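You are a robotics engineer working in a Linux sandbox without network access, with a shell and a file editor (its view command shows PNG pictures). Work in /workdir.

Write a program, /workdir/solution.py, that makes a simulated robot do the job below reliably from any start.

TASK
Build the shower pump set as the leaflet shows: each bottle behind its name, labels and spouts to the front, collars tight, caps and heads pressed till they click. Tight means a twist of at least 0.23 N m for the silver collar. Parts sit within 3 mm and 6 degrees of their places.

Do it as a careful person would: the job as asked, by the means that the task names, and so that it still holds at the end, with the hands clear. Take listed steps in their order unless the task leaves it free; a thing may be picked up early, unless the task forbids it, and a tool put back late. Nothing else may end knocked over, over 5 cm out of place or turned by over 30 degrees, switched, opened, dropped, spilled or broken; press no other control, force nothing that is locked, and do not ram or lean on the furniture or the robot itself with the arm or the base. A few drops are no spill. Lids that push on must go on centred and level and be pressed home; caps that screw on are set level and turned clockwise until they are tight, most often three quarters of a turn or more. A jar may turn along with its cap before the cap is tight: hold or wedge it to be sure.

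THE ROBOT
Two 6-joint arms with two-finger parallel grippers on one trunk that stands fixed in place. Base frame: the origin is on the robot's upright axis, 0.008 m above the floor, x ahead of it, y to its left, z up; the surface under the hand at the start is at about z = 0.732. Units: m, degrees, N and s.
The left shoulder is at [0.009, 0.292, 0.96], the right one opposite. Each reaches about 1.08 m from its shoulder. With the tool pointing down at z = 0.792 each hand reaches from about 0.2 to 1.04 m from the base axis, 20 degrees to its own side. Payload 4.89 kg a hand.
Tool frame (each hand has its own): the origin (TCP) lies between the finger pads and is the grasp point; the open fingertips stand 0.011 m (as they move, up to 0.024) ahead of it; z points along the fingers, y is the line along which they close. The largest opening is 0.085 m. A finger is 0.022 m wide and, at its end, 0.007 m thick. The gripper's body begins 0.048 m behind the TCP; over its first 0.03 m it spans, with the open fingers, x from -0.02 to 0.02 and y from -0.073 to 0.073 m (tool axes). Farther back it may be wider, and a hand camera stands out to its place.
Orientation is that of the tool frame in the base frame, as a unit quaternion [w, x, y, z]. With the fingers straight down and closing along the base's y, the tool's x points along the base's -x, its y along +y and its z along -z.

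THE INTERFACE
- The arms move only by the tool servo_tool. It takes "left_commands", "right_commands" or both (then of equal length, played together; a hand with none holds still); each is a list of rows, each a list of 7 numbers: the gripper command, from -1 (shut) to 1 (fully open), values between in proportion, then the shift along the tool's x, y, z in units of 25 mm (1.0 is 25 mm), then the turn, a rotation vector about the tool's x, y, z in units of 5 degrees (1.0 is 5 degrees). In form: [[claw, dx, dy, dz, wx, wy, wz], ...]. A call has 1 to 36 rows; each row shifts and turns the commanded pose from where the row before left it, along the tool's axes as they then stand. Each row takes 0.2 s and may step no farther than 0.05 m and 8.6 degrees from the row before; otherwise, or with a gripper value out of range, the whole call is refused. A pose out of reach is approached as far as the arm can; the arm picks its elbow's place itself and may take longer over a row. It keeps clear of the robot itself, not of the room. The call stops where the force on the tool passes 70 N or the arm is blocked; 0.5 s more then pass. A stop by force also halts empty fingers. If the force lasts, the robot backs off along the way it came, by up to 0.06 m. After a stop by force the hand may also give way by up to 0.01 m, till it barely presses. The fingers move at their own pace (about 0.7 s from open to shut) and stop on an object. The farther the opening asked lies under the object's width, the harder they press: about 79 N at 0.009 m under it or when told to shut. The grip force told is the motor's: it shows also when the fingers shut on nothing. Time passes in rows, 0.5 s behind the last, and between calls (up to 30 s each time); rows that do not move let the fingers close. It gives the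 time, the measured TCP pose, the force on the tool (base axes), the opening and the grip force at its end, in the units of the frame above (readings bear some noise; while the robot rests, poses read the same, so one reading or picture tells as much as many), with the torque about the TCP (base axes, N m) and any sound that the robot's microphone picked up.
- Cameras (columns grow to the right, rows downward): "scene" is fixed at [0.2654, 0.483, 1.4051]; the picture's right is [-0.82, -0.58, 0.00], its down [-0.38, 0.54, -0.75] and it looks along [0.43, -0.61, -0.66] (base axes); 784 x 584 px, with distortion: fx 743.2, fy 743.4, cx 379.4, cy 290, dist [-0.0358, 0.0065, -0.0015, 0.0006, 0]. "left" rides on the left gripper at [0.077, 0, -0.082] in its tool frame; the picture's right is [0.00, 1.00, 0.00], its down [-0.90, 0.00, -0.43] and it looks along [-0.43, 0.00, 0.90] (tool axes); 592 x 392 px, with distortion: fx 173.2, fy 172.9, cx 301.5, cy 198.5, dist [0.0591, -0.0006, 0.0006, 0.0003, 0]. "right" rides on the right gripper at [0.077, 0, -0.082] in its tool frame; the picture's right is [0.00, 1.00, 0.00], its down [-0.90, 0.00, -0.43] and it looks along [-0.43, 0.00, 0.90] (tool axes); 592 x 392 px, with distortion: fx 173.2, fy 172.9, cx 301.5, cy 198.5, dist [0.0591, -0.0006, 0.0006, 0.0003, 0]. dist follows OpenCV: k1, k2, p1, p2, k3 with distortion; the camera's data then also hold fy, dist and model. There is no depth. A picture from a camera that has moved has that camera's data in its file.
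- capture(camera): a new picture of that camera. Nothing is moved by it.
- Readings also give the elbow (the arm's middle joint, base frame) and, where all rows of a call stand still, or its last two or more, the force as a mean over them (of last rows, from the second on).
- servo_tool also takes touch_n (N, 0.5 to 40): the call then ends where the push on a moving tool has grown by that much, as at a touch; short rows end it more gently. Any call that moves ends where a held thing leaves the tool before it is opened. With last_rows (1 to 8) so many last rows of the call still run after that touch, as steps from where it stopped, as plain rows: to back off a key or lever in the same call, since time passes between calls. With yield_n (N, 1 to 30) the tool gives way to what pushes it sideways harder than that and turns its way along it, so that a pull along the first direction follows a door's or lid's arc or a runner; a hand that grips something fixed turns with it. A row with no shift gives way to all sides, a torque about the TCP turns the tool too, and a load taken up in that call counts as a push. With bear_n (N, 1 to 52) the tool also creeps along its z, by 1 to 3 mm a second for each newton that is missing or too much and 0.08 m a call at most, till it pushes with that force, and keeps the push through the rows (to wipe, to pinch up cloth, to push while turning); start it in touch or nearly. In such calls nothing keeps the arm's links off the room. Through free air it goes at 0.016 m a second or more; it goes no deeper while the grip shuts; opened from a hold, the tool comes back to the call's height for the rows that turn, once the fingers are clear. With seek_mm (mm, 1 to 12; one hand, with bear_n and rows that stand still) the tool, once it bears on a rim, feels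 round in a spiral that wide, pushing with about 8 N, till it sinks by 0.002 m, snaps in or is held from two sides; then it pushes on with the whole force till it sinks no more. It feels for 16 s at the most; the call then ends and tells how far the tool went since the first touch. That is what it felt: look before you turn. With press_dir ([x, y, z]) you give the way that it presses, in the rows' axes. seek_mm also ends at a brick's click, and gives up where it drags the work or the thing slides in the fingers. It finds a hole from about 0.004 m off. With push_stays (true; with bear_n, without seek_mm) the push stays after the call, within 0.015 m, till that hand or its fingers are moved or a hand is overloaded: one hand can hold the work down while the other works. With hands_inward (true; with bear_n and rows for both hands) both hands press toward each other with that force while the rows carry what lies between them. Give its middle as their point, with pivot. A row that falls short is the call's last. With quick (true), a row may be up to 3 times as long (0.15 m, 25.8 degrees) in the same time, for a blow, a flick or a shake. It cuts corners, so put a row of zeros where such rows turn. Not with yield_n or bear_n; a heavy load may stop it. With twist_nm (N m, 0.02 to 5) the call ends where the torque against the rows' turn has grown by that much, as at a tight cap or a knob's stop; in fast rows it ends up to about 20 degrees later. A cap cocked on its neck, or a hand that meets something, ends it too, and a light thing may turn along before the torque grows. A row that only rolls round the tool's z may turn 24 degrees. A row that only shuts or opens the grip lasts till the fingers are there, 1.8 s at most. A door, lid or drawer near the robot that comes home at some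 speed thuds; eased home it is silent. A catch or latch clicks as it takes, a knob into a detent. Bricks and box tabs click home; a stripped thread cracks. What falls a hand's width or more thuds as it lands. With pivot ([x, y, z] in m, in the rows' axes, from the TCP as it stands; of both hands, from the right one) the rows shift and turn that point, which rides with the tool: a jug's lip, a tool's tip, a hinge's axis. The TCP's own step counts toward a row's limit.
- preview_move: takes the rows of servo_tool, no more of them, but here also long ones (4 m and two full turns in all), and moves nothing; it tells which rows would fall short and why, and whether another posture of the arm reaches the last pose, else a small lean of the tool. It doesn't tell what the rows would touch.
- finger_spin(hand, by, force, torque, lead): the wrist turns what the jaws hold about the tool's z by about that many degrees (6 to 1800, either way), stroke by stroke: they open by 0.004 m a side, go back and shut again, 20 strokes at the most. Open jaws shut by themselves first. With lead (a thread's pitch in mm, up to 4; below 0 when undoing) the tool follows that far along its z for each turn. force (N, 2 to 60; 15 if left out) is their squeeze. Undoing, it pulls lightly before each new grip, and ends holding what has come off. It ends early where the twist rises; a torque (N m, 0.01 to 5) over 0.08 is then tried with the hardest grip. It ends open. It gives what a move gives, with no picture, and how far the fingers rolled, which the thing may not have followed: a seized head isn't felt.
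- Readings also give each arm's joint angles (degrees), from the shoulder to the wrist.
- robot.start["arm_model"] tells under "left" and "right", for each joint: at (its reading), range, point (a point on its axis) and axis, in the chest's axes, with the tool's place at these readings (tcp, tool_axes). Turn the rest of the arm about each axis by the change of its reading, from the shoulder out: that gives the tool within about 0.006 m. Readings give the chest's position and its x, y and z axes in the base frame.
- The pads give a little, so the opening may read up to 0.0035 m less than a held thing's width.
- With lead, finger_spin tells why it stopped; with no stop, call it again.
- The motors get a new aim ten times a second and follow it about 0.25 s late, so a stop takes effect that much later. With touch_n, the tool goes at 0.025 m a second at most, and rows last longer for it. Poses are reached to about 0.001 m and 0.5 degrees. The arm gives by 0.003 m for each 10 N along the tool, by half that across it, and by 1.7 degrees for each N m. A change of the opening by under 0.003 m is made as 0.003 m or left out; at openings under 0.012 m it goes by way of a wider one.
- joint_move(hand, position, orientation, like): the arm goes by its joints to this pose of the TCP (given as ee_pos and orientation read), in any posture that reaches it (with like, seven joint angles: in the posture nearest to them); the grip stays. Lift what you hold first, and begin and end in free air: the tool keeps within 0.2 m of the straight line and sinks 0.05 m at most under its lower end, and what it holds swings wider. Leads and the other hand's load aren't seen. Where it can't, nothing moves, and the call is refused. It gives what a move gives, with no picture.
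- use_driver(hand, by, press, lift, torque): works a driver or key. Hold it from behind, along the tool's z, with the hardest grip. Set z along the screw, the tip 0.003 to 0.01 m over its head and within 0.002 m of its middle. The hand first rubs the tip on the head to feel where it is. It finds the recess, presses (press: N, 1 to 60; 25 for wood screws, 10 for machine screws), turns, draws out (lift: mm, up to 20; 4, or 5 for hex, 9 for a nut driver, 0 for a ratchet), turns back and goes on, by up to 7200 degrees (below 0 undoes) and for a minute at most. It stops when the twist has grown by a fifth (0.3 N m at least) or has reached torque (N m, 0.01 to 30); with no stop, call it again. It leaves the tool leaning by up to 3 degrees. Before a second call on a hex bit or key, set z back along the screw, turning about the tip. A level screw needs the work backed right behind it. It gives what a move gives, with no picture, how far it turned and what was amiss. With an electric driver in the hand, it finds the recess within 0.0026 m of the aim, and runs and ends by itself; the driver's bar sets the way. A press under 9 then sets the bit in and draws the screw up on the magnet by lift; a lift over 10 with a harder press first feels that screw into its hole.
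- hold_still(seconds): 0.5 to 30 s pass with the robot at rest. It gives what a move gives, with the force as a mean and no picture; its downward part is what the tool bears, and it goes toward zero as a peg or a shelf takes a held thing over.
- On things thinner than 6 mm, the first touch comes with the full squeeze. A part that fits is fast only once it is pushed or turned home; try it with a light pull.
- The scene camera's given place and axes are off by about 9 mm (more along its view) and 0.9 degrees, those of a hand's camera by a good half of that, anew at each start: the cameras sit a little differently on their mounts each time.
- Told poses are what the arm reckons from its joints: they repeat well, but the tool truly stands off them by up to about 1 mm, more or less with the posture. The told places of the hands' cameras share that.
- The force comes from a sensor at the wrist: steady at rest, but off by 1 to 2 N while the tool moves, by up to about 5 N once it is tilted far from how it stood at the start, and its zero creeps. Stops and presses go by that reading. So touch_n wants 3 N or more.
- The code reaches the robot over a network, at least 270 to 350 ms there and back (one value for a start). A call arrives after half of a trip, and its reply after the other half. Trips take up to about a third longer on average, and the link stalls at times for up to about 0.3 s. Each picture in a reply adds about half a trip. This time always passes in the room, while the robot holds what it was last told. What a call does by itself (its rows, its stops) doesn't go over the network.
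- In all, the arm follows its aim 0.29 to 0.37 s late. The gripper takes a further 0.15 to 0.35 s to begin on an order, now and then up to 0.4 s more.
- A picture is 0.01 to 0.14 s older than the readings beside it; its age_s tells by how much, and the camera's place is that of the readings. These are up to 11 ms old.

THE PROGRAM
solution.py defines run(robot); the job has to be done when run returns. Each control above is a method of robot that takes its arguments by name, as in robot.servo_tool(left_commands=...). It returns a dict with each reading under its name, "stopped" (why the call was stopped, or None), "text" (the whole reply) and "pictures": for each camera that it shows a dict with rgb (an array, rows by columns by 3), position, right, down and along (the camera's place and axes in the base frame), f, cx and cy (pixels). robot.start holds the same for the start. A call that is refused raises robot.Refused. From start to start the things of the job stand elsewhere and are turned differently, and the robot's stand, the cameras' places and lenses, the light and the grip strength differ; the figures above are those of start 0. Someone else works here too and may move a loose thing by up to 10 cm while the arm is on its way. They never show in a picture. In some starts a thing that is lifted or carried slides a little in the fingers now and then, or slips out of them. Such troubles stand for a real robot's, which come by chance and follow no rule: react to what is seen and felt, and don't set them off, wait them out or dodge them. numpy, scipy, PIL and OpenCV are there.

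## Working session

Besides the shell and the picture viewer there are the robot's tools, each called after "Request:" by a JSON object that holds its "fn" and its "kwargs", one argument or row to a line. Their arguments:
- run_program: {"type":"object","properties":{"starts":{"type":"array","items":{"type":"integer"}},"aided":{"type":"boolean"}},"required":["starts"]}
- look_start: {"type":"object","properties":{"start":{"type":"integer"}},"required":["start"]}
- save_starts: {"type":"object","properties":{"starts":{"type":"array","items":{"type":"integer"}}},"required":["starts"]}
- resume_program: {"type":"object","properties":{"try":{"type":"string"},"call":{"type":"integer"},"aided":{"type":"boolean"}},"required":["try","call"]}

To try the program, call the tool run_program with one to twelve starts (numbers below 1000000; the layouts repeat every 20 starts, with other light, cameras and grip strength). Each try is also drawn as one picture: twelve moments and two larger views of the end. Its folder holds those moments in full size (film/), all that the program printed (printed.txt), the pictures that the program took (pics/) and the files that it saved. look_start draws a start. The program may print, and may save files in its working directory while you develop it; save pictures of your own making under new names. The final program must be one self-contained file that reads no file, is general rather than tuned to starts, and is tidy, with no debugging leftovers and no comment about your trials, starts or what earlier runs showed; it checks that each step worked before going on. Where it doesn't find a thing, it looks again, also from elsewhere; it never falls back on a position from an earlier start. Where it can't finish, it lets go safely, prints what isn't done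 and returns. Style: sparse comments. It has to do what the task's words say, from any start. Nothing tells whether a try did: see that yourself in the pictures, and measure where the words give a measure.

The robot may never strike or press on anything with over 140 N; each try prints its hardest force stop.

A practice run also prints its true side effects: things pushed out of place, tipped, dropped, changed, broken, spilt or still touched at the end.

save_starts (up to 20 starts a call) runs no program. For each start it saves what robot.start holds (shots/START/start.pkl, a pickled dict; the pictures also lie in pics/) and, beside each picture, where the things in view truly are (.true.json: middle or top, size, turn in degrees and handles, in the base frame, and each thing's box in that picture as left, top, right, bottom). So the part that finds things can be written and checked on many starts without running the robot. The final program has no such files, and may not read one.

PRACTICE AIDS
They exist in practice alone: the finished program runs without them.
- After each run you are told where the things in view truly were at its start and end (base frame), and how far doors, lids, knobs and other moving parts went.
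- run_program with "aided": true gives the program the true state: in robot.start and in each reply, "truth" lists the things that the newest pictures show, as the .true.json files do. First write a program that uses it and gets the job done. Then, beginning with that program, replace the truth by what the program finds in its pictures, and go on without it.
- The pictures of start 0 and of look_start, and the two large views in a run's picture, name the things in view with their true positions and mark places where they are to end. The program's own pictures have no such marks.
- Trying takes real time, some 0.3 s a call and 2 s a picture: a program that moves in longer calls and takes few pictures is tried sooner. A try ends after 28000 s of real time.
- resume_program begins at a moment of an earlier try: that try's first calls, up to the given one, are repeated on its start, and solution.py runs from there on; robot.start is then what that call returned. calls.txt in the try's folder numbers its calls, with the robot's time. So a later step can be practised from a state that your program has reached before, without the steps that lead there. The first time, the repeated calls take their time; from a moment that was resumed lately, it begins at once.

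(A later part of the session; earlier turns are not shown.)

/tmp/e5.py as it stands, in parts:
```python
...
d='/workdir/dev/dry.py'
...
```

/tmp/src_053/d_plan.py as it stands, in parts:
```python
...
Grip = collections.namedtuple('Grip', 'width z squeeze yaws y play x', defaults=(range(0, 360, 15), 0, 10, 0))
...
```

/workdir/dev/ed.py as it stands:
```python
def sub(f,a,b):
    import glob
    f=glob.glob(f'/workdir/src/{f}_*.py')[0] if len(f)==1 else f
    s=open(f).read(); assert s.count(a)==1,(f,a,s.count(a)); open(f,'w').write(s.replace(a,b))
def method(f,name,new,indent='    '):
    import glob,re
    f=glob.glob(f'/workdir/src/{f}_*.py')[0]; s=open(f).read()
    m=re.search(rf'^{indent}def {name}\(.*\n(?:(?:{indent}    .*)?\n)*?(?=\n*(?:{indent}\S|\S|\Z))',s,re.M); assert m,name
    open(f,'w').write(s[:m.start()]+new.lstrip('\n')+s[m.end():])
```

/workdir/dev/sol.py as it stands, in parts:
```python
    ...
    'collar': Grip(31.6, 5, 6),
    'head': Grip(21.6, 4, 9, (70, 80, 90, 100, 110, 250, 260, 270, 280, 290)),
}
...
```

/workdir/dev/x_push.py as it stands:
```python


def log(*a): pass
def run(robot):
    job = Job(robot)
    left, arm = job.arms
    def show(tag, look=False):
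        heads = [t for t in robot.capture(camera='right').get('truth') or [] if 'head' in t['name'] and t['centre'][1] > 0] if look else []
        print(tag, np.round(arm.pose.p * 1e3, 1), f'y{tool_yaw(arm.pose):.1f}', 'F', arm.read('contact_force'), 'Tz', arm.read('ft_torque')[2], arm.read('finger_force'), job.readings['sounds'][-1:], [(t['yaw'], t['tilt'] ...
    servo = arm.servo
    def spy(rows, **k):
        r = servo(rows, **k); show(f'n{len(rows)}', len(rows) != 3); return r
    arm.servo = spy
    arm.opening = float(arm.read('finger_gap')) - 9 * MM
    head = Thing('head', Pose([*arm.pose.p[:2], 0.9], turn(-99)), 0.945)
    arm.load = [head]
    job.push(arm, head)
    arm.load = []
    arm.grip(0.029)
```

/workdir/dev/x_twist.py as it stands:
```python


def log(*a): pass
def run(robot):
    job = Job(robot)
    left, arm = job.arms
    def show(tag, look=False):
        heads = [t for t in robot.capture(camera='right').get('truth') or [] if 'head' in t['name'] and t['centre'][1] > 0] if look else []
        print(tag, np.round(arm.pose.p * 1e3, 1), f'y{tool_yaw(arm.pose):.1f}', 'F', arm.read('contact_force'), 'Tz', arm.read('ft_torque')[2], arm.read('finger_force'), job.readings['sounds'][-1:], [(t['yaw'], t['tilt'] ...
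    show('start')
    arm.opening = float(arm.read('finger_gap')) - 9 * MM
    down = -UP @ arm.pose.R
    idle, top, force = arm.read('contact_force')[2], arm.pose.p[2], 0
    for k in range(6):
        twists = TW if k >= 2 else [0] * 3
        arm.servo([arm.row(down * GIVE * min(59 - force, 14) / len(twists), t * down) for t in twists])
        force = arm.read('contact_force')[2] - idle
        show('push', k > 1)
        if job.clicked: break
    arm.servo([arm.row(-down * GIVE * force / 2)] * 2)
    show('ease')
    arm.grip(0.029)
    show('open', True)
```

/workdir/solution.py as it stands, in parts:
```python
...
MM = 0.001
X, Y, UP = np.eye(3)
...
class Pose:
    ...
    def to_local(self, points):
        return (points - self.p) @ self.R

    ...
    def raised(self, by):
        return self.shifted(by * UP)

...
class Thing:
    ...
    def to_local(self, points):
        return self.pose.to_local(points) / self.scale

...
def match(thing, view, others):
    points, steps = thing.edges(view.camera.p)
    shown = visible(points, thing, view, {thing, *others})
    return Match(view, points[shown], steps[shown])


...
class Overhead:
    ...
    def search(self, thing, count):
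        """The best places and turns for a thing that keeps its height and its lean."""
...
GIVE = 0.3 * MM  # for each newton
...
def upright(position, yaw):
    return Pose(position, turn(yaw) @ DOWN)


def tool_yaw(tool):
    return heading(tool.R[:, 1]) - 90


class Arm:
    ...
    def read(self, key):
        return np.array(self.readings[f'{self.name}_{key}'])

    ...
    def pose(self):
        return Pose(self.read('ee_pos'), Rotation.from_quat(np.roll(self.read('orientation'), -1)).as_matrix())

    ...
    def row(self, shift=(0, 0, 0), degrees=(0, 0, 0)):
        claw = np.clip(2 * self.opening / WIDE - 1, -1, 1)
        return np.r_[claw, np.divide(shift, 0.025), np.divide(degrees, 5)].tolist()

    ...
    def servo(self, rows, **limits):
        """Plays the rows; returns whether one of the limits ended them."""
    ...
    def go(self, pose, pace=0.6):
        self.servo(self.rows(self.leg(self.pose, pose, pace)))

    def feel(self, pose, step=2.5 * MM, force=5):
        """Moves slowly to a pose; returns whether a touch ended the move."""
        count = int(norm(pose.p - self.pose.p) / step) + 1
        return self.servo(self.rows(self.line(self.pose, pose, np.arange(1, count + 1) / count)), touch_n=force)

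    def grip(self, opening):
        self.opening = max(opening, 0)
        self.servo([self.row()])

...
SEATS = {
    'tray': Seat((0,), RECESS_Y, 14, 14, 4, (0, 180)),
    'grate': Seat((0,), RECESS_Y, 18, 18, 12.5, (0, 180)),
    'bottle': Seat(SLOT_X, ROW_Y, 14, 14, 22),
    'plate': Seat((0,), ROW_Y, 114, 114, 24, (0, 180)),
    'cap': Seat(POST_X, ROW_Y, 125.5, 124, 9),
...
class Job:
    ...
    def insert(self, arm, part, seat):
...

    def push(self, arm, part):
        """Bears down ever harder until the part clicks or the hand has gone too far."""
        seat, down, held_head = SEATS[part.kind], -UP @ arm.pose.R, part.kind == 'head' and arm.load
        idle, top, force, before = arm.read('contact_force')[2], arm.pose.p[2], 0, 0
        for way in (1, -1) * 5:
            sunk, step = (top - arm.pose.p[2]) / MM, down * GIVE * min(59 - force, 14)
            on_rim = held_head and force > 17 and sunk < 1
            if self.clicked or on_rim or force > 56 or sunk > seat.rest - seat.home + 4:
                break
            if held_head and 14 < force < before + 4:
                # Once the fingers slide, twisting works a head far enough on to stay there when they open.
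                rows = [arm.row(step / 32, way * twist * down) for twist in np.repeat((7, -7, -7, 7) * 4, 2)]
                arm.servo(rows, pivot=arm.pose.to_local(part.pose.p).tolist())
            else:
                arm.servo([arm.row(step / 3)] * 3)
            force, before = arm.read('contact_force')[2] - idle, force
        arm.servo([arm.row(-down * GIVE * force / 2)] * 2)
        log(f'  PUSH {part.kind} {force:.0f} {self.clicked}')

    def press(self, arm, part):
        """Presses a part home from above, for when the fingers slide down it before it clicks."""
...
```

Request:
{"fn": "resume_program", "kwargs": {
  "try": "055_start213",
  "call": 420,
  "aided": true
}}

```text
start 213: the program ran to its end; ended at 978 s after 20 calls; force stops 0; side effects: none; picture: runs/062_start213/film.png
truly, at the start (base frame, m): pump stand middle [0.746, -0.137, 0.8], turned -84.0 degrees; black drip tray middle [0.909, -0.163, 0.745], turned 90.0 degrees; drip grate middle [0.568, -0.389, 0.748], turned -169.0 degrees; shampoo refill bottle middle [0.864, 0.2, 0.795], turned -109.0 degrees; white pump middle [0.886, -0.34, 0.822], turned -103.0 degrees; conditioner refill bottle middle [0.773, 0.058, 0.795], turned -86.0 degrees; white pump middle [0.877, -0.381, 0.822], turned -103.0 degrees; body wash refill bottle middle [0.885, 0.004, 0.795], turned -78.0 degrees; white pump middle [0.867, -0.422, 0.822], turned -103.0 degrees; bamboo top plate middle [0.521, -0.04, 0.742], turned 72.0 degrees; silver collar middle [0.709, 0.046, 0.744], turned 30.0 degrees; black pump head middle [0.687, -0.301, 0.746], turned -125.0 degrees; silver collar middle [0.622, 0.051, 0.744], turned -81.0 degrees; black pump head middle [0.717, -0.368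, 0.746], turned 94.0 degrees; silver collar middle [0.589, 0.115, 0.744], turned -62.0 degrees; black pump head middle [0.765, -0.314, 0.746], turned -82.0 degrees
truly, at the end (base frame, m): pump stand middle [0.455, 0.215, 0.8], turned -99.0 degrees; black drip tray middle [0.422, 0.22, 0.758], turned 81.0 degrees; drip grate middle [0.421, 0.22, 0.765], turned 81.0 degrees; shampoo refill bottle middle [0.495, 0.267, 0.808], turned -99.0 degrees; white pump middle [0.477, 0.152, 0.833], turned 103.0 degrees; conditioner refill bottle middle [0.486, 0.209, 0.808], turned -101.0 degrees; white pump middle [0.495, 0.267, 0.833], turned -169.0 degrees; body wash refill bottle middle [0.477, 0.152, 0.808], turned -101.0 degrees; white pump middle [0.487, 0.21, 0.833], turned -72.0 degrees; bamboo top plate middle [0.486, 0.21, 0.849], turned 81.0 degrees; silver collar middle [0.477, 0.152, 0.865], turned -11.0 degrees; black pump head middle [0.494, 0.264, 0.895], turned -44.0 degrees; silver collar middle [0.486, 0.209, 0.865], turned -122.0 degrees; black pump head middle [0.717, -0.368, 0.746], turned 94.0 degrees; silver collar middle [0.495, 0.267, 0.865], turned -165.0 degrees; black pump head middle [0.765, -0.314, 0.746], turned -82.0 degrees
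start [496.3 266.7 928.7] F [0.1 0.1 1.8] gap 0.0206 27.9 [] []
push [496.3 266.7 927.9] F [-0.4 -0.5  7.4] gap 0.0206 29.1 [None] []
push [496.3 266.8 926.9] F [-0.3 -0.8 12.7] gap 0.0206 28.7 [None] []
push [496.2 266.7 926.5] F [ 0.1 -0.9 20. ] gap 0.0206 28.1 [None] [([0.479, 0.27, 0.908], 1, [0.898, 0.918])]
push [496.4 266.9 923.2] F [-0.1 -0.6 21.3] gap 0.0206 29.1 [None] [([0.479, 0.27, 0.908], 1, [0.898, 0.918])]
ease [496.1 266.8 923. ] F [ 1.   0.8 10.1] gap 0.0206 28.7 [None] [([0.478, 0.27, 0.908], 1, [0.898, 0.918])]
ease [496.2 266.8 923.6] F [0.6 0.4 4.6] gap 0.0206 27.9 [None] [([0.478, 0.27, 0.909], 1, [0.899, 0.919])]
ease [496.1 266.7 924.4] F [0.8 0.4 2.6] gap 0.0206 28.5 [None] [([0.478, 0.27, 0.91], 1, [0.9, 0.919])]
ease [496.1 266.7 924.7] F [0.6 0.4 1.8] gap 0.0206 28.3 [None] [([0.478, 0.27, 0.91], 1, [0.9, 0.92])]
ease [496.2 266.9 925.4] F [0.6 0.2 1.1] gap 0.0206 28.6 [None] [([0.478, 0.27, 0.91], 1, [0.9, 0.92])]
ease [496.2 266.8 926.1] F [ 0.3 -0.3  0.2] gap 0.0206 28.4 [None] [([0.478, 0.27, 0.911], 1, [0.901, 0.921])]
open [496.2 266.8 926.2] F [0.5 0.2 0.4] gap 0.0297 0.0 [None] [([0.494, 0.265, 0.897], 73, [0.868, 0.926])]
```

```bash
cd /workdir; python - <<'E'
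s=open('dev/x_twist.py').read()
a=s.index("    for k in range(6):"); b=s.index("    arm.servo([arm.row(-down")
s=s[:a]+'''    for sink, twists in PLAN:
        arm.servo([arm.row(down * sink * MM / len(twists), t * down) for t in twists])
        force = arm.read('contact_force')[2] - idle
        show('push', any(twists) or sink > 5)
        if job.clicked: break
'''+s[b:]
s=s.replace("(t['yaw'], t['tilt'],","(t['centre'][2], t['yaw'], t['tilt'],")
open('dev/x_twist.py','w').write(s)
E
cat src/[a-e]_*.py dev/x_twist.py > solution.py; echo "PLAN = [(4.2, [0] * 3)] * 4 + [(10, [8, -8, -8, 8])]" >> solution.py
```

```text
(no output)
```

Request:
{"fn": "resume_program", "kwargs": {
  "try": "055_start213",
  "call": 420,
  "aided": true
}}

```text
start 213: the program ran to its end; ended at 971 s after 9 calls; force stops 0; side effects: ps head1 on the floor; picture: runs/063_start213/film.png
truly, at the start (base frame, m): pump stand middle [0.746, -0.137, 0.8], turned -84.0 degrees; black drip tray middle [0.909, -0.163, 0.745], turned 90.0 degrees; drip grate middle [0.568, -0.389, 0.748], turned -169.0 degrees; shampoo refill bottle middle [0.864, 0.2, 0.795], turned -109.0 degrees; white pump middle [0.886, -0.34, 0.822], turned -103.0 degrees; conditioner refill bottle middle [0.773, 0.058, 0.795], turned -86.0 degrees; white pump middle [0.877, -0.381, 0.822], turned -103.0 degrees; body wash refill bottle middle [0.885, 0.004, 0.795], turned -78.0 degrees; white pump middle [0.867, -0.422, 0.822], turned -103.0 degrees; bamboo top plate middle [0.521, -0.04, 0.742], turned 72.0 degrees; silver collar middle [0.709, 0.046, 0.744], turned 30.0 degrees; black pump head middle [0.687, -0.301, 0.746], turned -125.0 degrees; silver collar middle [0.622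, 0.051, 0.744], turned -81.0 degrees; black pump head middle [0.717, -0.368, 0.746], turned 94.0 degrees; silver collar middle [0.589, 0.115, 0.744], turned -62.0 degrees; black pump head middle [0.765, -0.314, 0.746], turned -82.0 degrees
truly, at the end (base frame, m): pump stand middle [0.455, 0.215, 0.8], turned -99.0 degrees; black drip tray middle [0.422, 0.22, 0.758], turned 81.0 degrees; drip grate middle [0.421, 0.22, 0.765], turned 81.0 degrees; shampoo refill bottle middle [0.495, 0.267, 0.808], turned -99.0 degrees; white pump middle [0.477, 0.152, 0.833], turned 103.0 degrees; conditioner refill bottle middle [0.486, 0.209, 0.808], turned -101.0 degrees; white pump middle [0.495, 0.267, 0.833], turned -169.0 degrees; body wash refill bottle middle [0.477, 0.152, 0.808], turned -101.0 degrees; white pump middle [0.487, 0.21, 0.833], turned -72.0 degrees; bamboo top plate middle [0.486, 0.21, 0.849], turned 81.0 degrees; silver collar middle [0.477, 0.152, 0.865], turned -11.0 degrees; black pump head middle [-0.019, 0.42, 0.088], turned -9.0 degrees; silver collar middle [0.486, 0.209, 0.865], turned -122.0 degrees; black pump head middle [0.717, -0.368, 0.746], turned 94.0 degrees; silver collar middle [0.495, 0.267, 0.865], turned -166.0 degrees; black pump head middle [0.765, -0.314, 0.746], turned -82.0 degrees
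start [496.3 266.7 928.7] y-8.7 F [0.1 0.1 1.8] Tz 0.01 27.9 [] []
push [496.3 266.7 927.9] y-8.7 F [-0.4 -0.5  7.4] Tz 0.01 29.1 [None] []
push [496.3 266.8 926.9] y-8.7 F [-0.3 -0.8 12.7] Tz 0.02 28.7 [None] []
push [496.2 266.7 926.5] y-8.7 F [ 0.1 -0.9 20. ] Tz 0.02 28.1 [None] []
push [496.1 266.9 923.2] y-8.6 F [ 0.2 -0.6 20.9] Tz 0.03 28.6 [None] []
push [496.  267.2 912.2] y-8.6 F [ 0.2 -0.3 20.4] Tz 0.05 26.0 [None] [(0.907, -110.0, 2, [0.897, 0.918])]
ease [495.9 267.  912.3] y-8.7 F [ 0.7  0.6 10. ] Tz 0.02 26.7 [None] []
open [496.2 266.9 913.4] y-8.7 F [0.  0.2 0.2] Tz 0.0 0.0 ['thud'] [(0.093, 82.0, 35, [0.079, 0.107])]
```

```bash
cd /workdir; cat src/[a-e]_*.py dev/x_twist.py > solution.py; echo "W = np.repeat((8, -8, -8, 8) * 2, 4); PLAN = [(4.2, [0] * 3)] * 4 + [(1.6, W), (1.6, -W)] * 2" >> solution.py
```

```text
(no output)
```

Request:
{"fn": "resume_program", "kwargs": {
  "try": "055_start213",
  "call": 420,
  "aided": true
}}

```text
start 213: the program ran to its end; ended at 1000 s after 15 calls; force stops 0; side effects: ps head1 on the floor; picture: runs/064_start213/film.png
truly, at the start (base frame, m): pump stand middle [0.746, -0.137, 0.8], turned -84.0 degrees; black drip tray middle [0.909, -0.163, 0.745], turned 90.0 degrees; drip grate middle [0.568, -0.389, 0.748], turned -169.0 degrees; shampoo refill bottle middle [0.864, 0.2, 0.795], turned -109.0 degrees; white pump middle [0.886, -0.34, 0.822], turned -103.0 degrees; conditioner refill bottle middle [0.773, 0.058, 0.795], turned -86.0 degrees; white pump middle [0.877, -0.381, 0.822], turned -103.0 degrees; body wash refill bottle middle [0.885, 0.004, 0.795], turned -78.0 degrees; white pump middle [0.867, -0.422, 0.822], turned -103.0 degrees; bamboo top plate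 middle [0.521, -0.04, 0.742], turned 72.0 degrees; silver collar middle [0.709, 0.046, 0.744], turned 30.0 degrees; black pump head middle [0.687, -0.301, 0.746], turned -125.0 degrees; silver collar middle [0.622, 0.051, 0.744], turned -81.0 degrees; black pump head middle [0.717, -0.368, 0.746], turned 94.0 degrees; silver collar middle [0.589, 0.115, 0.744], turned -62.0 degrees; black pump head middle [0.765, -0.314, 0.746], turned -82.0 degrees
truly, at the end (base frame, m): pump stand middle [0.455, 0.215, 0.8], turned -99.0 degrees; black drip tray middle [0.422, 0.22, 0.758], turned 81.0 degrees; drip grate middle [0.421, 0.22, 0.765], turned 81.0 degrees; shampoo refill bottle middle [0.495, 0.267, 0.808], turned -99.0 degrees; white pump middle [0.477, 0.152, 0.833], turned 103.0 degrees; conditioner refill bottle middle [0.486, 0.209, 0.808], turned -101.0 degrees; white pump middle [0.495, 0.268, 0.833], turned -169.0 degrees; body wash refill bottle middle [0.477, 0.152, 0.808], turned -101.0 degrees; white pump middle [0.487, 0.21, 0.833], turned -72.0 degrees; bamboo top plate middle [0.486, 0.21, 0.849], turned 81.0 degrees; silver collar middle [0.477, 0.152, 0.865], turned -10.0 degrees; black pump head middle [0.473, 0.23, 0.009], turned 100.0 degrees; silver collar middle [0.486, 0.209, 0.865], turned -122.0 degrees; black pump head middle [0.717, -0.368, 0.746], turned 94.0 degrees; silver collar middle [0.495, 0.267, 0.865], turned -165.0 degrees; black pump head middle [0.765, -0.314, 0.746], turned -82.0 degrees
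start [496.3 266.7 928.7] y-8.7 F [0.1 0.1 1.8] Tz 0.01 27.9 [] []
push [496.3 266.7 927.9] y-8.7 F [-0.4 -0.5  7.4] Tz 0.01 29.1 [None] []
push [496.3 266.8 926.9] y-8.7 F [ 0.  -1.  12.5] Tz 0.02 28.7 [None] []
push [496.4 267.  926.5] y-8.6 F [-0.9 -2.  20. ] Tz 0.02 28.1 [None] []
push [496.4 266.9 923.2] y-8.6 F [ 0.2 -0.7 20.9] Tz 0.03 29.0 [None] []
push [496.7 267.2 922.1] y-8.5 F [-0.2 -0.7 18.6] Tz 0.04 28.8 [None] [(0.908, -99.0, 1, [0.898, 0.918])]
push [496.9 267.4 922.1] y-8.9 F [-0.2  0.2 18.1] Tz -0.03 28.3 [None] [(0.908, -99.0, 0, [0.898, 0.917])]
push [497.  267.6 922.1] y-8.6 F [-0.1 -0.3 18.3] Tz 0.05 28.8 [None] [(0.908, -99.0, 0, [0.898, 0.917])]
push [497.  267.7 922.1] y-8.9 F [ 0.2 -0.5 18.2] Tz -0.02 28.3 [None] [(0.908, -100.0, 1, [0.898, 0.917])]
ease [496.9 267.6 922.1] y-8.9 F [ 0.8  0.  11. ] Tz 0.01 28.5 [None] []
open [496.7 267.4 923.7] y-8.9 F [0.1 0.  0. ] Tz 0.02 0.2 ['thud'] [(0.105, -109.0, 131, [0.09, 0.12])]
```

```bash
cd /workdir; python - <<'E'
import sys; sys.path.insert(0,'dev')
from ed import *
method('e','push','''
    def push(self, arm, part):
        """Bears down ever harder until the part clicks or the hand has gone too far."""
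        seat, down, held_head = SEATS[part.kind], -UP @ arm.pose.R, part.kind == 'head' and arm.load
        idle, top, force = arm.read('contact_force')[2], arm.pose.p[2], 0
        for way in (1, -1) * 5:
            sunk, step = (top - arm.pose.p[2]) / MM, down * GIVE * min(59 - force, 14)
            on_rim = held_head and force > 17 and sunk < 1
            if self.clicked or on_rim or force > 56 or sunk > seat.rest - seat.home + 4:
                break
            if held_head and force > 0.55 * arm.read('finger_force'):
                # Where the grip is near its limit, twisting works a head far enough on to stay when it is let go.
                rows = [arm.row(step / 16, way * twist * down) for twist in np.repeat((7, -7, -7, 7) * 2, 2)]
                arm.servo(rows, pivot=arm.pose.to_local(part.pose.p).tolist())
            else:
                arm.servo([arm.row(step / 3)] * 3)
            force = arm.read('contact_force')[2] - idle
        arm.servo([arm.row(-down * GIVE * force / 2)] * 2)
        log(f'  PUSH {part.kind} {force:.0f} {self.clicked}')
''')
E
cat src/[a-e]_*.py dev/x_push.py > solution.py
```

```text
(no output)
```

Request:
{"fn": "resume_program", "kwargs": {
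  "try": "055_start213",
  "call": 420,
  "aided": true
}}

```text
start 213: the program ran to its end; ended at 977 s after 11 calls; force stops 0; side effects: ps head1 on the floor; picture: runs/065_start213/film.png
truly, at the start (base frame, m): pump stand middle [0.746, -0.137, 0.8], turned -84.0 degrees; black drip tray middle [0.909, -0.163, 0.745], turned 90.0 degrees; drip grate middle [0.568, -0.389, 0.748], turned -169.0 degrees; shampoo refill bottle middle [0.864, 0.2, 0.795], turned -109.0 degrees; white pump middle [0.886, -0.34, 0.822], turned -103.0 degrees; conditioner refill bottle middle [0.773, 0.058, 0.795], turned -86.0 degrees; white pump middle [0.877, -0.381, 0.822], turned -103.0 degrees; body wash refill bottle middle [0.885, 0.004, 0.795], turned -78.0 degrees; white pump middle [0.867, -0.422, 0.822], turned -103.0 degrees; bamboo top plate middle [0.521, -0.04, 0.742], turned 72.0 degrees; silver collar middle [0.709, 0.046, 0.744], turned 30.0 degrees; black pump head middle [0.687, -0.301, 0.746], turned -125.0 degrees; silver collar middle [0.622, 0.051, 0.744], turned -81.0 degrees; black pump head middle [0.717, -0.368, 0.746], turned 94.0 degrees; silver collar middle [0.589, 0.115, 0.744], turned -62.0 degrees; black pump head middle [0.765, -0.314, 0.746], turned -82.0 degrees
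truly, at the end (base frame, m): pump stand middle [0.455, 0.215, 0.8], turned -99.0 degrees; black drip tray middle [0.422, 0.22, 0.758], turned 81.0 degrees; drip grate middle [0.421, 0.22, 0.765], turned 81.0 degrees; shampoo refill bottle middle [0.495, 0.267, 0.808], turned -99.0 degrees; white pump middle [0.477, 0.152, 0.833], turned 103.0 degrees; conditioner refill bottle middle [0.486, 0.209, 0.808], turned -101.0 degrees; white pump middle [0.495, 0.267, 0.833], turned -169.0 degrees; body wash refill bottle middle [0.477, 0.152, 0.808], turned -101.0 degrees; white pump middle [0.487, 0.21, 0.833], turned -72.0 degrees; bamboo top plate middle [0.486, 0.21, 0.849], turned 81.0 degrees; silver collar middle [0.477, 0.152, 0.865], turned -11.0 degrees; black pump head middle [0.126, 0.361, 0.027], turned -125.0 degrees; silver collar middle [0.486, 0.209, 0.865], turned -122.0 degrees; black pump head middle [0.717, -0.368, 0.746], turned 94.0 degrees; silver collar middle [0.495, 0.267, 0.865], turned -165.0 degrees; black pump head middle [0.765, -0.314, 0.746], turned -82.0 degrees
n3 [496.3 266.7 927.9] y-8.7 F [-0.4 -0.5  7.4] Tz 0.01 29.1 [None] []
n3 [496.3 266.8 926.9] y-8.7 F [-0.3 -0.8 12.7] Tz 0.02 28.7 [None] []
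n3 [496.2 266.7 926.5] y-8.7 F [ 0.1 -0.9 20. ] Tz 0.02 28.1 [None] []
n16 [496.3 266.9 922.2] y-8.7 F [-0.1 -0.6 20.5] Tz -0.03 28.3 [None] [(-98.0, 1, [0.898, 0.917])]
n16 [496.7 267.4 917.2] y-8.4 F [-0.4 -1.4 21.2] Tz 0.05 26.7 [None] [(-87.0, 1, [0.898, 0.917])]
n2 [496.5 267.3 917.4] y-8.5 F [0.2 0.3 9.9] Tz 0.01 26.7 [None] [(-87.0, 1, [0.898, 0.918])]
n1 [496.4 267.5 918.7] y-8.5 F [-0.3 -0.3  0.5] Tz 0.0 0.2 ['thud'] [(-67.0, 151, [0.093, 0.135])]
```

```bash
cd /workdir; python - <<'E'
s=open('dev/x_twist.py').read()
s=s.replace("    for sink, twists in PLAN:","    tip = np.array([*arm.pose.p[:2], 0.900])\n    for sink, twists in PLAN:")
s=s.replace("t * down) for t in twists])","t) for t in twists], pivot=arm.pose.to_local(tip).tolist())").replace("any(twists)","np.any(twists)")
open('dev/x_rock.py','w').write(s)
E
cat src/[a-e]_*.py dev/x_rock.py > solution.py; echo "W = np.outer(np.repeat((3, -3, -3, 3) * 2, 2), X); PLAN = [(4.2, np.zeros((3, 3)))] * 3 + [(4.2, W)] * 2" >> solution.py
```

```text
(no output)
```

Request:
{"fn": "resume_program", "kwargs": {
  "try": "055_start213",
  "call": 420,
  "aided": true
}}

```text
start 213: the program ran to its end; ended at 977 s after 10 calls; force stops 0; side effects: ps head1 on the floor; picture: runs/066_start213/film.png
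truly, at the start (base frame, m): pump stand middle [0.746, -0.137, 0.8], turned -84.0 degrees; black drip tray middle [0.909, -0.163, 0.745], turned 90.0 degrees; drip grate middle [0.568, -0.389, 0.748], turned -169.0 degrees; shampoo refill bottle middle [0.864, 0.2, 0.795], turned -109.0 degrees; white pump middle [0.886, -0.34, 0.822], turned -103.0 degrees; conditioner refill bottle middle [0.773, 0.058, 0.795], turned -86.0 degrees; white pump middle [0.877, -0.381, 0.822], turned -103.0 degrees; body wash refill bottle middle [0.885, 0.004, 0.795], turned -78.0 degrees; white pump middle [0.867, -0.422, 0.822], turned -103.0 degrees; bamboo top plate middle [0.521, -0.04, 0.742], turned 72.0 degrees; silver collar middle [0.709, 0.046, 0.744], turned 30.0 degrees; black pump head middle [0.687, -0.301, 0.746], turned -125.0 degrees; silver collar middle [0.622, 0.051, 0.744], turned -81.0 degrees; black pump head middle [0.717, -0.368, 0.746], turned 94.0 degrees; silver collar middle [0.589, 0.115, 0.744], turned -62.0 degrees; black pump head middle [0.765, -0.314, 0.746], turned -82.0 degrees
truly, at the end (base frame, m): pump stand middle [0.455, 0.215, 0.8], turned -99.0 degrees; black drip tray middle [0.422, 0.22, 0.758], turned 81.0 degrees; drip grate middle [0.421, 0.22, 0.765], turned 81.0 degrees; shampoo refill bottle middle [0.495, 0.267, 0.808], turned -99.0 degrees; white pump middle [0.477, 0.152, 0.833], turned 103.0 degrees; conditioner refill bottle middle [0.486, 0.209, 0.808], turned -101.0 degrees; white pump middle [0.495, 0.267, 0.833], turned -169.0 degrees; body wash refill bottle middle [0.477, 0.152, 0.808], turned -101.0 degrees; white pump middle [0.487, 0.21, 0.833], turned -72.0 degrees; bamboo top plate middle [0.486, 0.21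, 0.849], turned 81.0 degrees; silver collar middle [0.477, 0.152, 0.865], turned -11.0 degrees; black pump head middle [-0.323, 0.643, 0.029], turned -98.0 degrees; silver collar middle [0.486, 0.209, 0.865], turned -122.0 degrees; black pump head middle [0.717, -0.368, 0.746], turned 94.0 degrees; silver collar middle [0.495, 0.267, 0.865], turned -166.0 degrees; black pump head middle [0.765, -0.314, 0.746], turned -82.0 degrees
start [496.3 266.7 928.7] y-8.7 F [0.1 0.1 1.8] Tz 0.01 27.9 [] []
push [496.3 266.7 927.9] y-8.7 F [-0.4 -0.5  7.4] Tz 0.01 29.1 [None] []
push [496.2 266.6 926.9] y-8.7 F [ 0.3 -0.4 13.3] Tz 0.01 28.7 [None] []
push [496.2 266.7 926.5] y-8.7 F [ 0.1 -1.1 20. ] Tz 0.03 28.1 [None] []
push [496.6 267.  922.1] y-8.7 F [-1.2 -0.7 20. ] Tz 0.01 28.2 [None] [(0.908, -99.0, 1, [0.898, 0.917])]
push [496.7 267.  916.9] y-8.5 F [ 0.8  0.  20.9] Tz 0.02 27.7 [None] [(0.908, -100.0, 1, [0.898, 0.917])]
ease [496.6 266.9 916.8] y-8.6 F [ 0.4  0.3 10.2] Tz 0.01 27.6 [None] []
open [496.6 266.9 917.7] y-8.6 F [-0.5  0.1  0.5] Tz 0.01 0.0 [None] [(0.102, 89.0, 115, [0.072, 0.132])]
```

```bash
cd /workdir; cp /tmp/solution_053.py solution.py; python - <<'E'
import glob,re,collections
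for f in sorted(glob.glob('runs/04[19]*/log.txt')+glob.glob('runs/054*/log.txt'))[::2]:
    txt=open(f).read(); out=[]
    for blk in txt.split('\n== ')[1:]:
        if not re.match(r'install @\d+ head',blk): continue
        p=re.search(r'pick @\d+ (\w)\w+ head .*\[(.*) y(\S+) t(\d+)\]',blk)
        g=re.findall(r'#\d+ t\d+ \w (\w+) n\d+ g1\d .*gap ([\d.]+)/(\d+)',blk)
        if p and g:
            s=[];last=None
            for w,gap,F in g:
                if last is None or abs(int(F)-last)>0.1*last: s.append(f'{w[:2]}:{gap}/{F}')
                last=int(F)
            out.append(f'{p[1]} y{p[3]} t{p[4]} '+' '.join(s))
    print(f[14:-8],' | '.join(out))
E
grep -n "def grasps" -A22 src/d_*.py
```

```text
148 l y-90 t180 gr:21.3/66 | r y-90 t180 gr:20.6/80 | r y-90 t180 gr:21.3/64
150 r y-90 t180 gr:21.5/82 | r y-110 t160 gr:21.5/81 | r y-90 t170 gr:21.5/82
152 r y-90 t180 gr:21.1/40 | r y-90 t180 gr:21.1/38 tr:12.1/0 | r y-90 t180 gr:21.1/46 | r y180 t35 gr:21.1/39
154 r y-90 t180 gr:20.4/58 | r y-90 t180 gr:20.4/60 | r y-90 t180 gr:20.4/60
156 l y-90 t180 gr:22.6/68 | r y-90 t180 gr:22.6/56 | r y-90 t180 gr:22.6/56
158 l y-90 t180 gr:21.6/49 | r y-90 t180 gr:21.6/49 | r y-90 t180 gr:21.6/47
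172 r y-90 t180 gr:21.2/30 | r y-90 t180 gr:21.2/27 | r y-90 t180 gr:21.2/27
174 r y-90 t180 gr:20.4/74 | r y-90 t180 gr:20.4/70 | r y-90 t180 gr:20.4/70
176 l y-90 t180 gr:22.4/52 | l y-90 t180 gr:22.4/49 tr:22.4/60 | r y-90 t180 gr:22.4/50 tr:22.1/60
178 l y-90 t180 gr:21.6/78 | r y-90 t180 gr:21.6/78 | r y-90 t180 gr:21.6/92
180 r y-90 t180 gr:22.1/64 | r y-90 t180 gr:22.1/78 | r y-100 t180 gr:22.1/78
182 l y-90 t180 gr:22.7/89 | r y-100 t180 gr:22.4/89 | l y-90 t180 gr:22.7/74
197 r y-100 t180 gr:20.8/45 | r y-90 t180 gr:20.8/42 pu:20.8/51 | r y-70 t180 gr:20.8/53
98:def grasps(thing):
99-    """Tool poses in the thing's frame, each with the cost of its lean."""
100-    grip = grip_on(thing)
101-    lowest = np.array([grip.x, grip.y, grip.z]) * thing.scale
102-    for yaw, lean in itertools.product(grip.yaws, range(-40, 41, 10)):
103-        corner = 8 * np.cos(np.radians(lean)) + 11 * np.sin(np.radians(abs(lean)))
104-        pad = Pose((lowest + corner * UP) * MM, turn(yaw) @ DOWN @ turn(lean, Y))
105-        yield abs(lean / 10) ** 1.4, pad @ Pose((8 * MM - fingertip(width(thing))) * UP)
106-
107-
108-def suits_fitting(part, grasp):
109-    """A collar has to be held along its axis, and a long part mustn't hide the stand from the camera."""
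110-    if part.kind == 'collar':
111-        return grasp.tilt > 179
112-    return not squared(part) or grasp.to_world(EYE)[2] > 0.07
113-
114-
115-def hand_points(gap):
116-    """Points on the fingers and on the rest of the hand."""
117-    clouds = []
118-    for k, box in enumerate(hand_boxes(gap).reshape(-1, 3, 2)):
119-        spacing = (4 if k < 2 else 8 if k < 11 else 16) * MM
120-        grid = np.array(list(itertools.product(*(np.linspace(a, b, int((b - a) / spacing) + 2) for a, b in box))))
```

```bash
cd /workdir && cat > dev/x_grips.py <<'E'


def log(*a): pass
def run(robot):
    job = Job(robot)
    left, arm = job.arms
    arm.opening = float(arm.read('finger_gap')) - 9 * MM
    yaw0 = tool_yaw(arm.pose)
    arm.go(arm.pose.raised(0.04))
    arm.go(upright([0.58, -0.1, arm.pose.p[2]], yaw0))
    arm.go(upright([0.58, -0.1, 0.775], yaw0))
    arm.feel(arm.pose.raised(-0.016))
    base = arm.pose.p.copy(); print('base', base)
    for dz in (0, -3, 6, 11):
        out = []
        for skew in (0, 7, 15, 22, -7, -15, -22):
            arm.grip(0.028)
            arm.go(upright(base + dz * MM * UP, yaw0 + skew))
            arm.grip(0.0114)
            out.append(f"{skew}:{arm.read('finger_gap')*1e3:.1f}/{arm.read('finger_force'):.0f}")
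        print(dz, *out)
    arm.grip(0.028)
    arm.go(arm.pose.raised(0.04))
E
cat src/[a-e]_*.py dev/x_grips.py > solution.py
```

```text
(no output)
```

Request:
{"fn": "resume_program", "kwargs": {
  "try": "055_start213",
  "call": 420,
  "aided": true
}}

```text
start 213: the program ran to its end; ended at 1114 s after 90 calls; force stops 0; side effects: none; picture: runs/067_start213/film.png
truly, at the start (base frame, m): pump stand middle [0.746, -0.137, 0.8], turned -84.0 degrees; black drip tray middle [0.909, -0.163, 0.745], turned 90.0 degrees; drip grate middle [0.568, -0.389, 0.748], turned -169.0 degrees; shampoo refill bottle middle [0.864, 0.2, 0.795], turned -109.0 degrees; white pump middle [0.886, -0.34, 0.822], turned -103.0 degrees; conditioner refill bottle middle [0.773, 0.058, 0.795], turned -86.0 degrees; white pump middle [0.877, -0.381, 0.822], turned -103.0 degrees; body wash refill bottle middle [0.885, 0.004, 0.795], turned -78.0 degrees; white pump middle [0.867, -0.422, 0.822], turned -103.0 degrees; bamboo top plate middle [0.521, -0.04, 0.742], turned 72.0 degrees; silver collar middle [0.709, 0.046, 0.744], turned 30.0 degrees; black pump head middle [0.687, -0.301, 0.746], turned -125.0 degrees; silver collar middle [0.622, 0.051, 0.744], turned -81.0 degrees; black pump head middle [0.717, -0.368, 0.746], turned 94.0 degrees; silver collar middle [0.589, 0.115, 0.744], turned -62.0 degrees; black pump head middle [0.765, -0.314, 0.746], turned -82.0 degrees
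truly, at the end (base frame, m): pump stand middle [0.455, 0.215, 0.8], turned -99.0 degrees; black drip tray middle [0.422, 0.22, 0.758], turned 81.0 degrees; drip grate middle [0.421, 0.22, 0.765], turned 81.0 degrees; shampoo refill bottle middle [0.495, 0.267, 0.808], turned -99.0 degrees; white pump middle [0.477, 0.152, 0.833], turned 103.0 degrees; conditioner refill bottle middle [0.486, 0.209, 0.808], turned -101.0 degrees; white pump middle [0.495, 0.267, 0.833], turned -169.0 degrees; body wash refill bottle middle [0.477, 0.152, 0.808], turned -101.0 degrees; white pump middle [0.487, 0.21, 0.833], turned -72.0 degrees; bamboo top plate middle [0.486, 0.21, 0.849], turned 81.0 degrees; silver collar middle [0.477, 0.152, 0.865], turned -11.0 degrees; black pump head middle [0.561, -0.097, 0.746], turned -101.0 degrees; silver collar middle [0.486, 0.209, 0.865], turned -122.0 degrees; black pump head middle [0.717, -0.368, 0.746], turned 94.0 degrees; silver collar middle [0.495, 0.267, 0.865], turned -166.0 degrees; black pump head middle [0.765, -0.314, 0.746], turned -82.0 degrees
base [ 0.5796 -0.1007  0.7642]
0 0:20.6/26 7:20.3/33 15:20.3/26 22:20.3/26 -7:20.3/28 -15:20.3/33 -22:20.3/26
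-3 0:20.6/28 7:20.3/25 15:20.3/29 22:20.3/26 -7:20.3/28 -15:19.9/33 -22:20.3/26
6 0:20.6/27 7:20.3/26 15:20.3/29 22:20.6/27 -7:20.3/26 -15:20.3/26 -22:20.6/27
11 0:20.6/29 7:20.3/27 15:20.3/29 22:20.6/30 -7:20.3/29 -15:20.3/27 -22:20.3/29
```

```bash
cd /workdir; python - <<'E'
s=open('dev/x_grips.py').read()
a=s.index("    for dz in"); b=s.index("    arm.grip(0.028)\n    arm.go(arm.pose.raised(0.04))")
s=s[:a]+'''    for wide in (24, 30, 36, 50):
        for aim in (11.4, 0):
            out = []
            for k in range(5):
                arm.grip((wide + 0.7 * k) * MM)
                arm.grip(aim * MM)
                out.append(f"{arm.read('finger_force'):.0f}")
            print(wide, aim, *out)
'''+s[b:]
open('dev/x_grips.py','w').write(s)
E
cat src/[a-e]_*.py dev/x_grips.py > solution.py
```

```text
(no output)
```

Request:
{"fn": "resume_program", "kwargs": {
  "try": "055_start213",
  "call": 420,
  "aided": true
}}

```text
start 213: the program ran to its end; ended at 1109 s after 86 calls; force stops 0; side effects: none; picture: runs/068_start213/film.png
truly, at the start (base frame, m): pump stand middle [0.746, -0.137, 0.8], turned -84.0 degrees; black drip tray middle [0.909, -0.163, 0.745], turned 90.0 degrees; drip grate middle [0.568, -0.389, 0.748], turned -169.0 degrees; shampoo refill bottle middle [0.864, 0.2, 0.795], turned -109.0 degrees; white pump middle [0.886, -0.34, 0.822], turned -103.0 degrees; conditioner refill bottle middle [0.773, 0.058, 0.795], turned -86.0 degrees; white pump middle [0.877, -0.381, 0.822], turned -103.0 degrees; body wash refill bottle middle [0.885, 0.004, 0.795], turned -78.0 degrees; white pump middle [0.867, -0.422, 0.822], turned -103.0 degrees; bamboo top plate middle [0.521, -0.04, 0.742], turned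 72.0 degrees; silver collar middle [0.709, 0.046, 0.744], turned 30.0 degrees; black pump head middle [0.687, -0.301, 0.746], turned -125.0 degrees; silver collar middle [0.622, 0.051, 0.744], turned -81.0 degrees; black pump head middle [0.717, -0.368, 0.746], turned 94.0 degrees; silver collar middle [0.589, 0.115, 0.744], turned -62.0 degrees; black pump head middle [0.765, -0.314, 0.746], turned -82.0 degrees
truly, at the end (base frame, m): pump stand middle [0.455, 0.215, 0.8], turned -99.0 degrees; black drip tray middle [0.422, 0.22, 0.758], turned 81.0 degrees; drip grate middle [0.421, 0.22, 0.765], turned 81.0 degrees; shampoo refill bottle middle [0.495, 0.267, 0.808], turned -99.0 degrees; white pump middle [0.477, 0.152, 0.833], turned 103.0 degrees; conditioner refill bottle middle [0.486, 0.209, 0.808], turned -101.0 degrees; white pump middle [0.495, 0.267, 0.833], turned -169.0 degrees; body wash refill bottle middle [0.477, 0.152, 0.808], turned -101.0 degrees; white pump middle [0.487, 0.21, 0.833], turned -72.0 degrees; bamboo top plate middle [0.486, 0.21, 0.849], turned 81.0 degrees; silver collar middle [0.477, 0.152, 0.865], turned -11.0 degrees; black pump head middle [0.562, -0.097, 0.746], turned -99.0 degrees; silver collar middle [0.486, 0.209, 0.865], turned -122.0 degrees; black pump head middle [0.717, -0.368, 0.746], turned 94.0 degrees; silver collar middle [0.495, 0.267, 0.865], turned -166.0 degrees; black pump head middle [0.765, -0.314, 0.746], turned -82.0 degrees
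base [ 0.5796 -0.1006  0.7643]
24 11.4 26 26 26 26 26
24 0 33 33 32 33 33
30 11.4 26 26 26 26 26
30 0 33 32 32 33 32
36 11.4 26 26 26 26 26
36 0 32 32 32 32 33
50 11.4 26 27 26 26 27
50 0 33 33 33 32 32
```

```bash
cd /workdir; cp /tmp/src_053/e_job.py src/e_job.py; diff -r /tmp/src_053 src; python - <<'E'
import sys; sys.path.insert(0,'dev')
from ed import *
sub('d',"    'head': Grip(21.6, 4, 9, (70,","    # Jaws told to shut grip hardest, and a head that is let go before it is well on its stem springs off.\n    'head': Grip(21.6, 4, 30, (70,")
E
grep -n "squeeze\|\.opening" src/*.py | cut -c1-170; python build.py
```

```text
src/c_arm.py:34:        self.opening, self.mount, self.load = WIDE, np.zeros(6), []
src/c_arm.py:100:        claw = np.clip(2 * self.opening / WIDE - 1, -1, 1)
src/c_arm.py:142:        self.opening = max(opening, 0)
src/d_plan.py:5:Grip = collections.namedtuple('Grip', 'width z squeeze yaws y play x', defaults=(range(0, 360, 15), 0, 10, 0))
src/d_plan.py:180:    points = np.vstack([*hand_points(max(arm.opening, arm.read('finger_gap'))), start.to_local(cloud(arm.load))])
src/e_job.py:54:            arm.opening = WIDE
src/e_job.py:161:            arm.opening = 0.06
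src/e_job.py:165:        points, lookouts = np.vstack([*hand_points(arm.opening), arm.pose.to_local(cloud(arm.load))]), []
src/e_job.py:330:        arm.opening = gape(thing) - 4 * MM * self.on_stand(thing, thing.pose)
src/e_job.py:331:        clear = Clutter(self.things, self.table).rise(tool.to_world(np.vstack(hand_points(arm.opening))))
src/e_job.py:346:        arm.grip(width(thing) - grip_on(thing).squeeze * MM)
src/e_job.py:348:            arm.grip(arm.opening - 3 * MM)
src/e_job.py:379:        clear = Clutter(self.things, self.table).rise(arm.pose.to_world(np.vstack(hand_points(arm.opening))))
```

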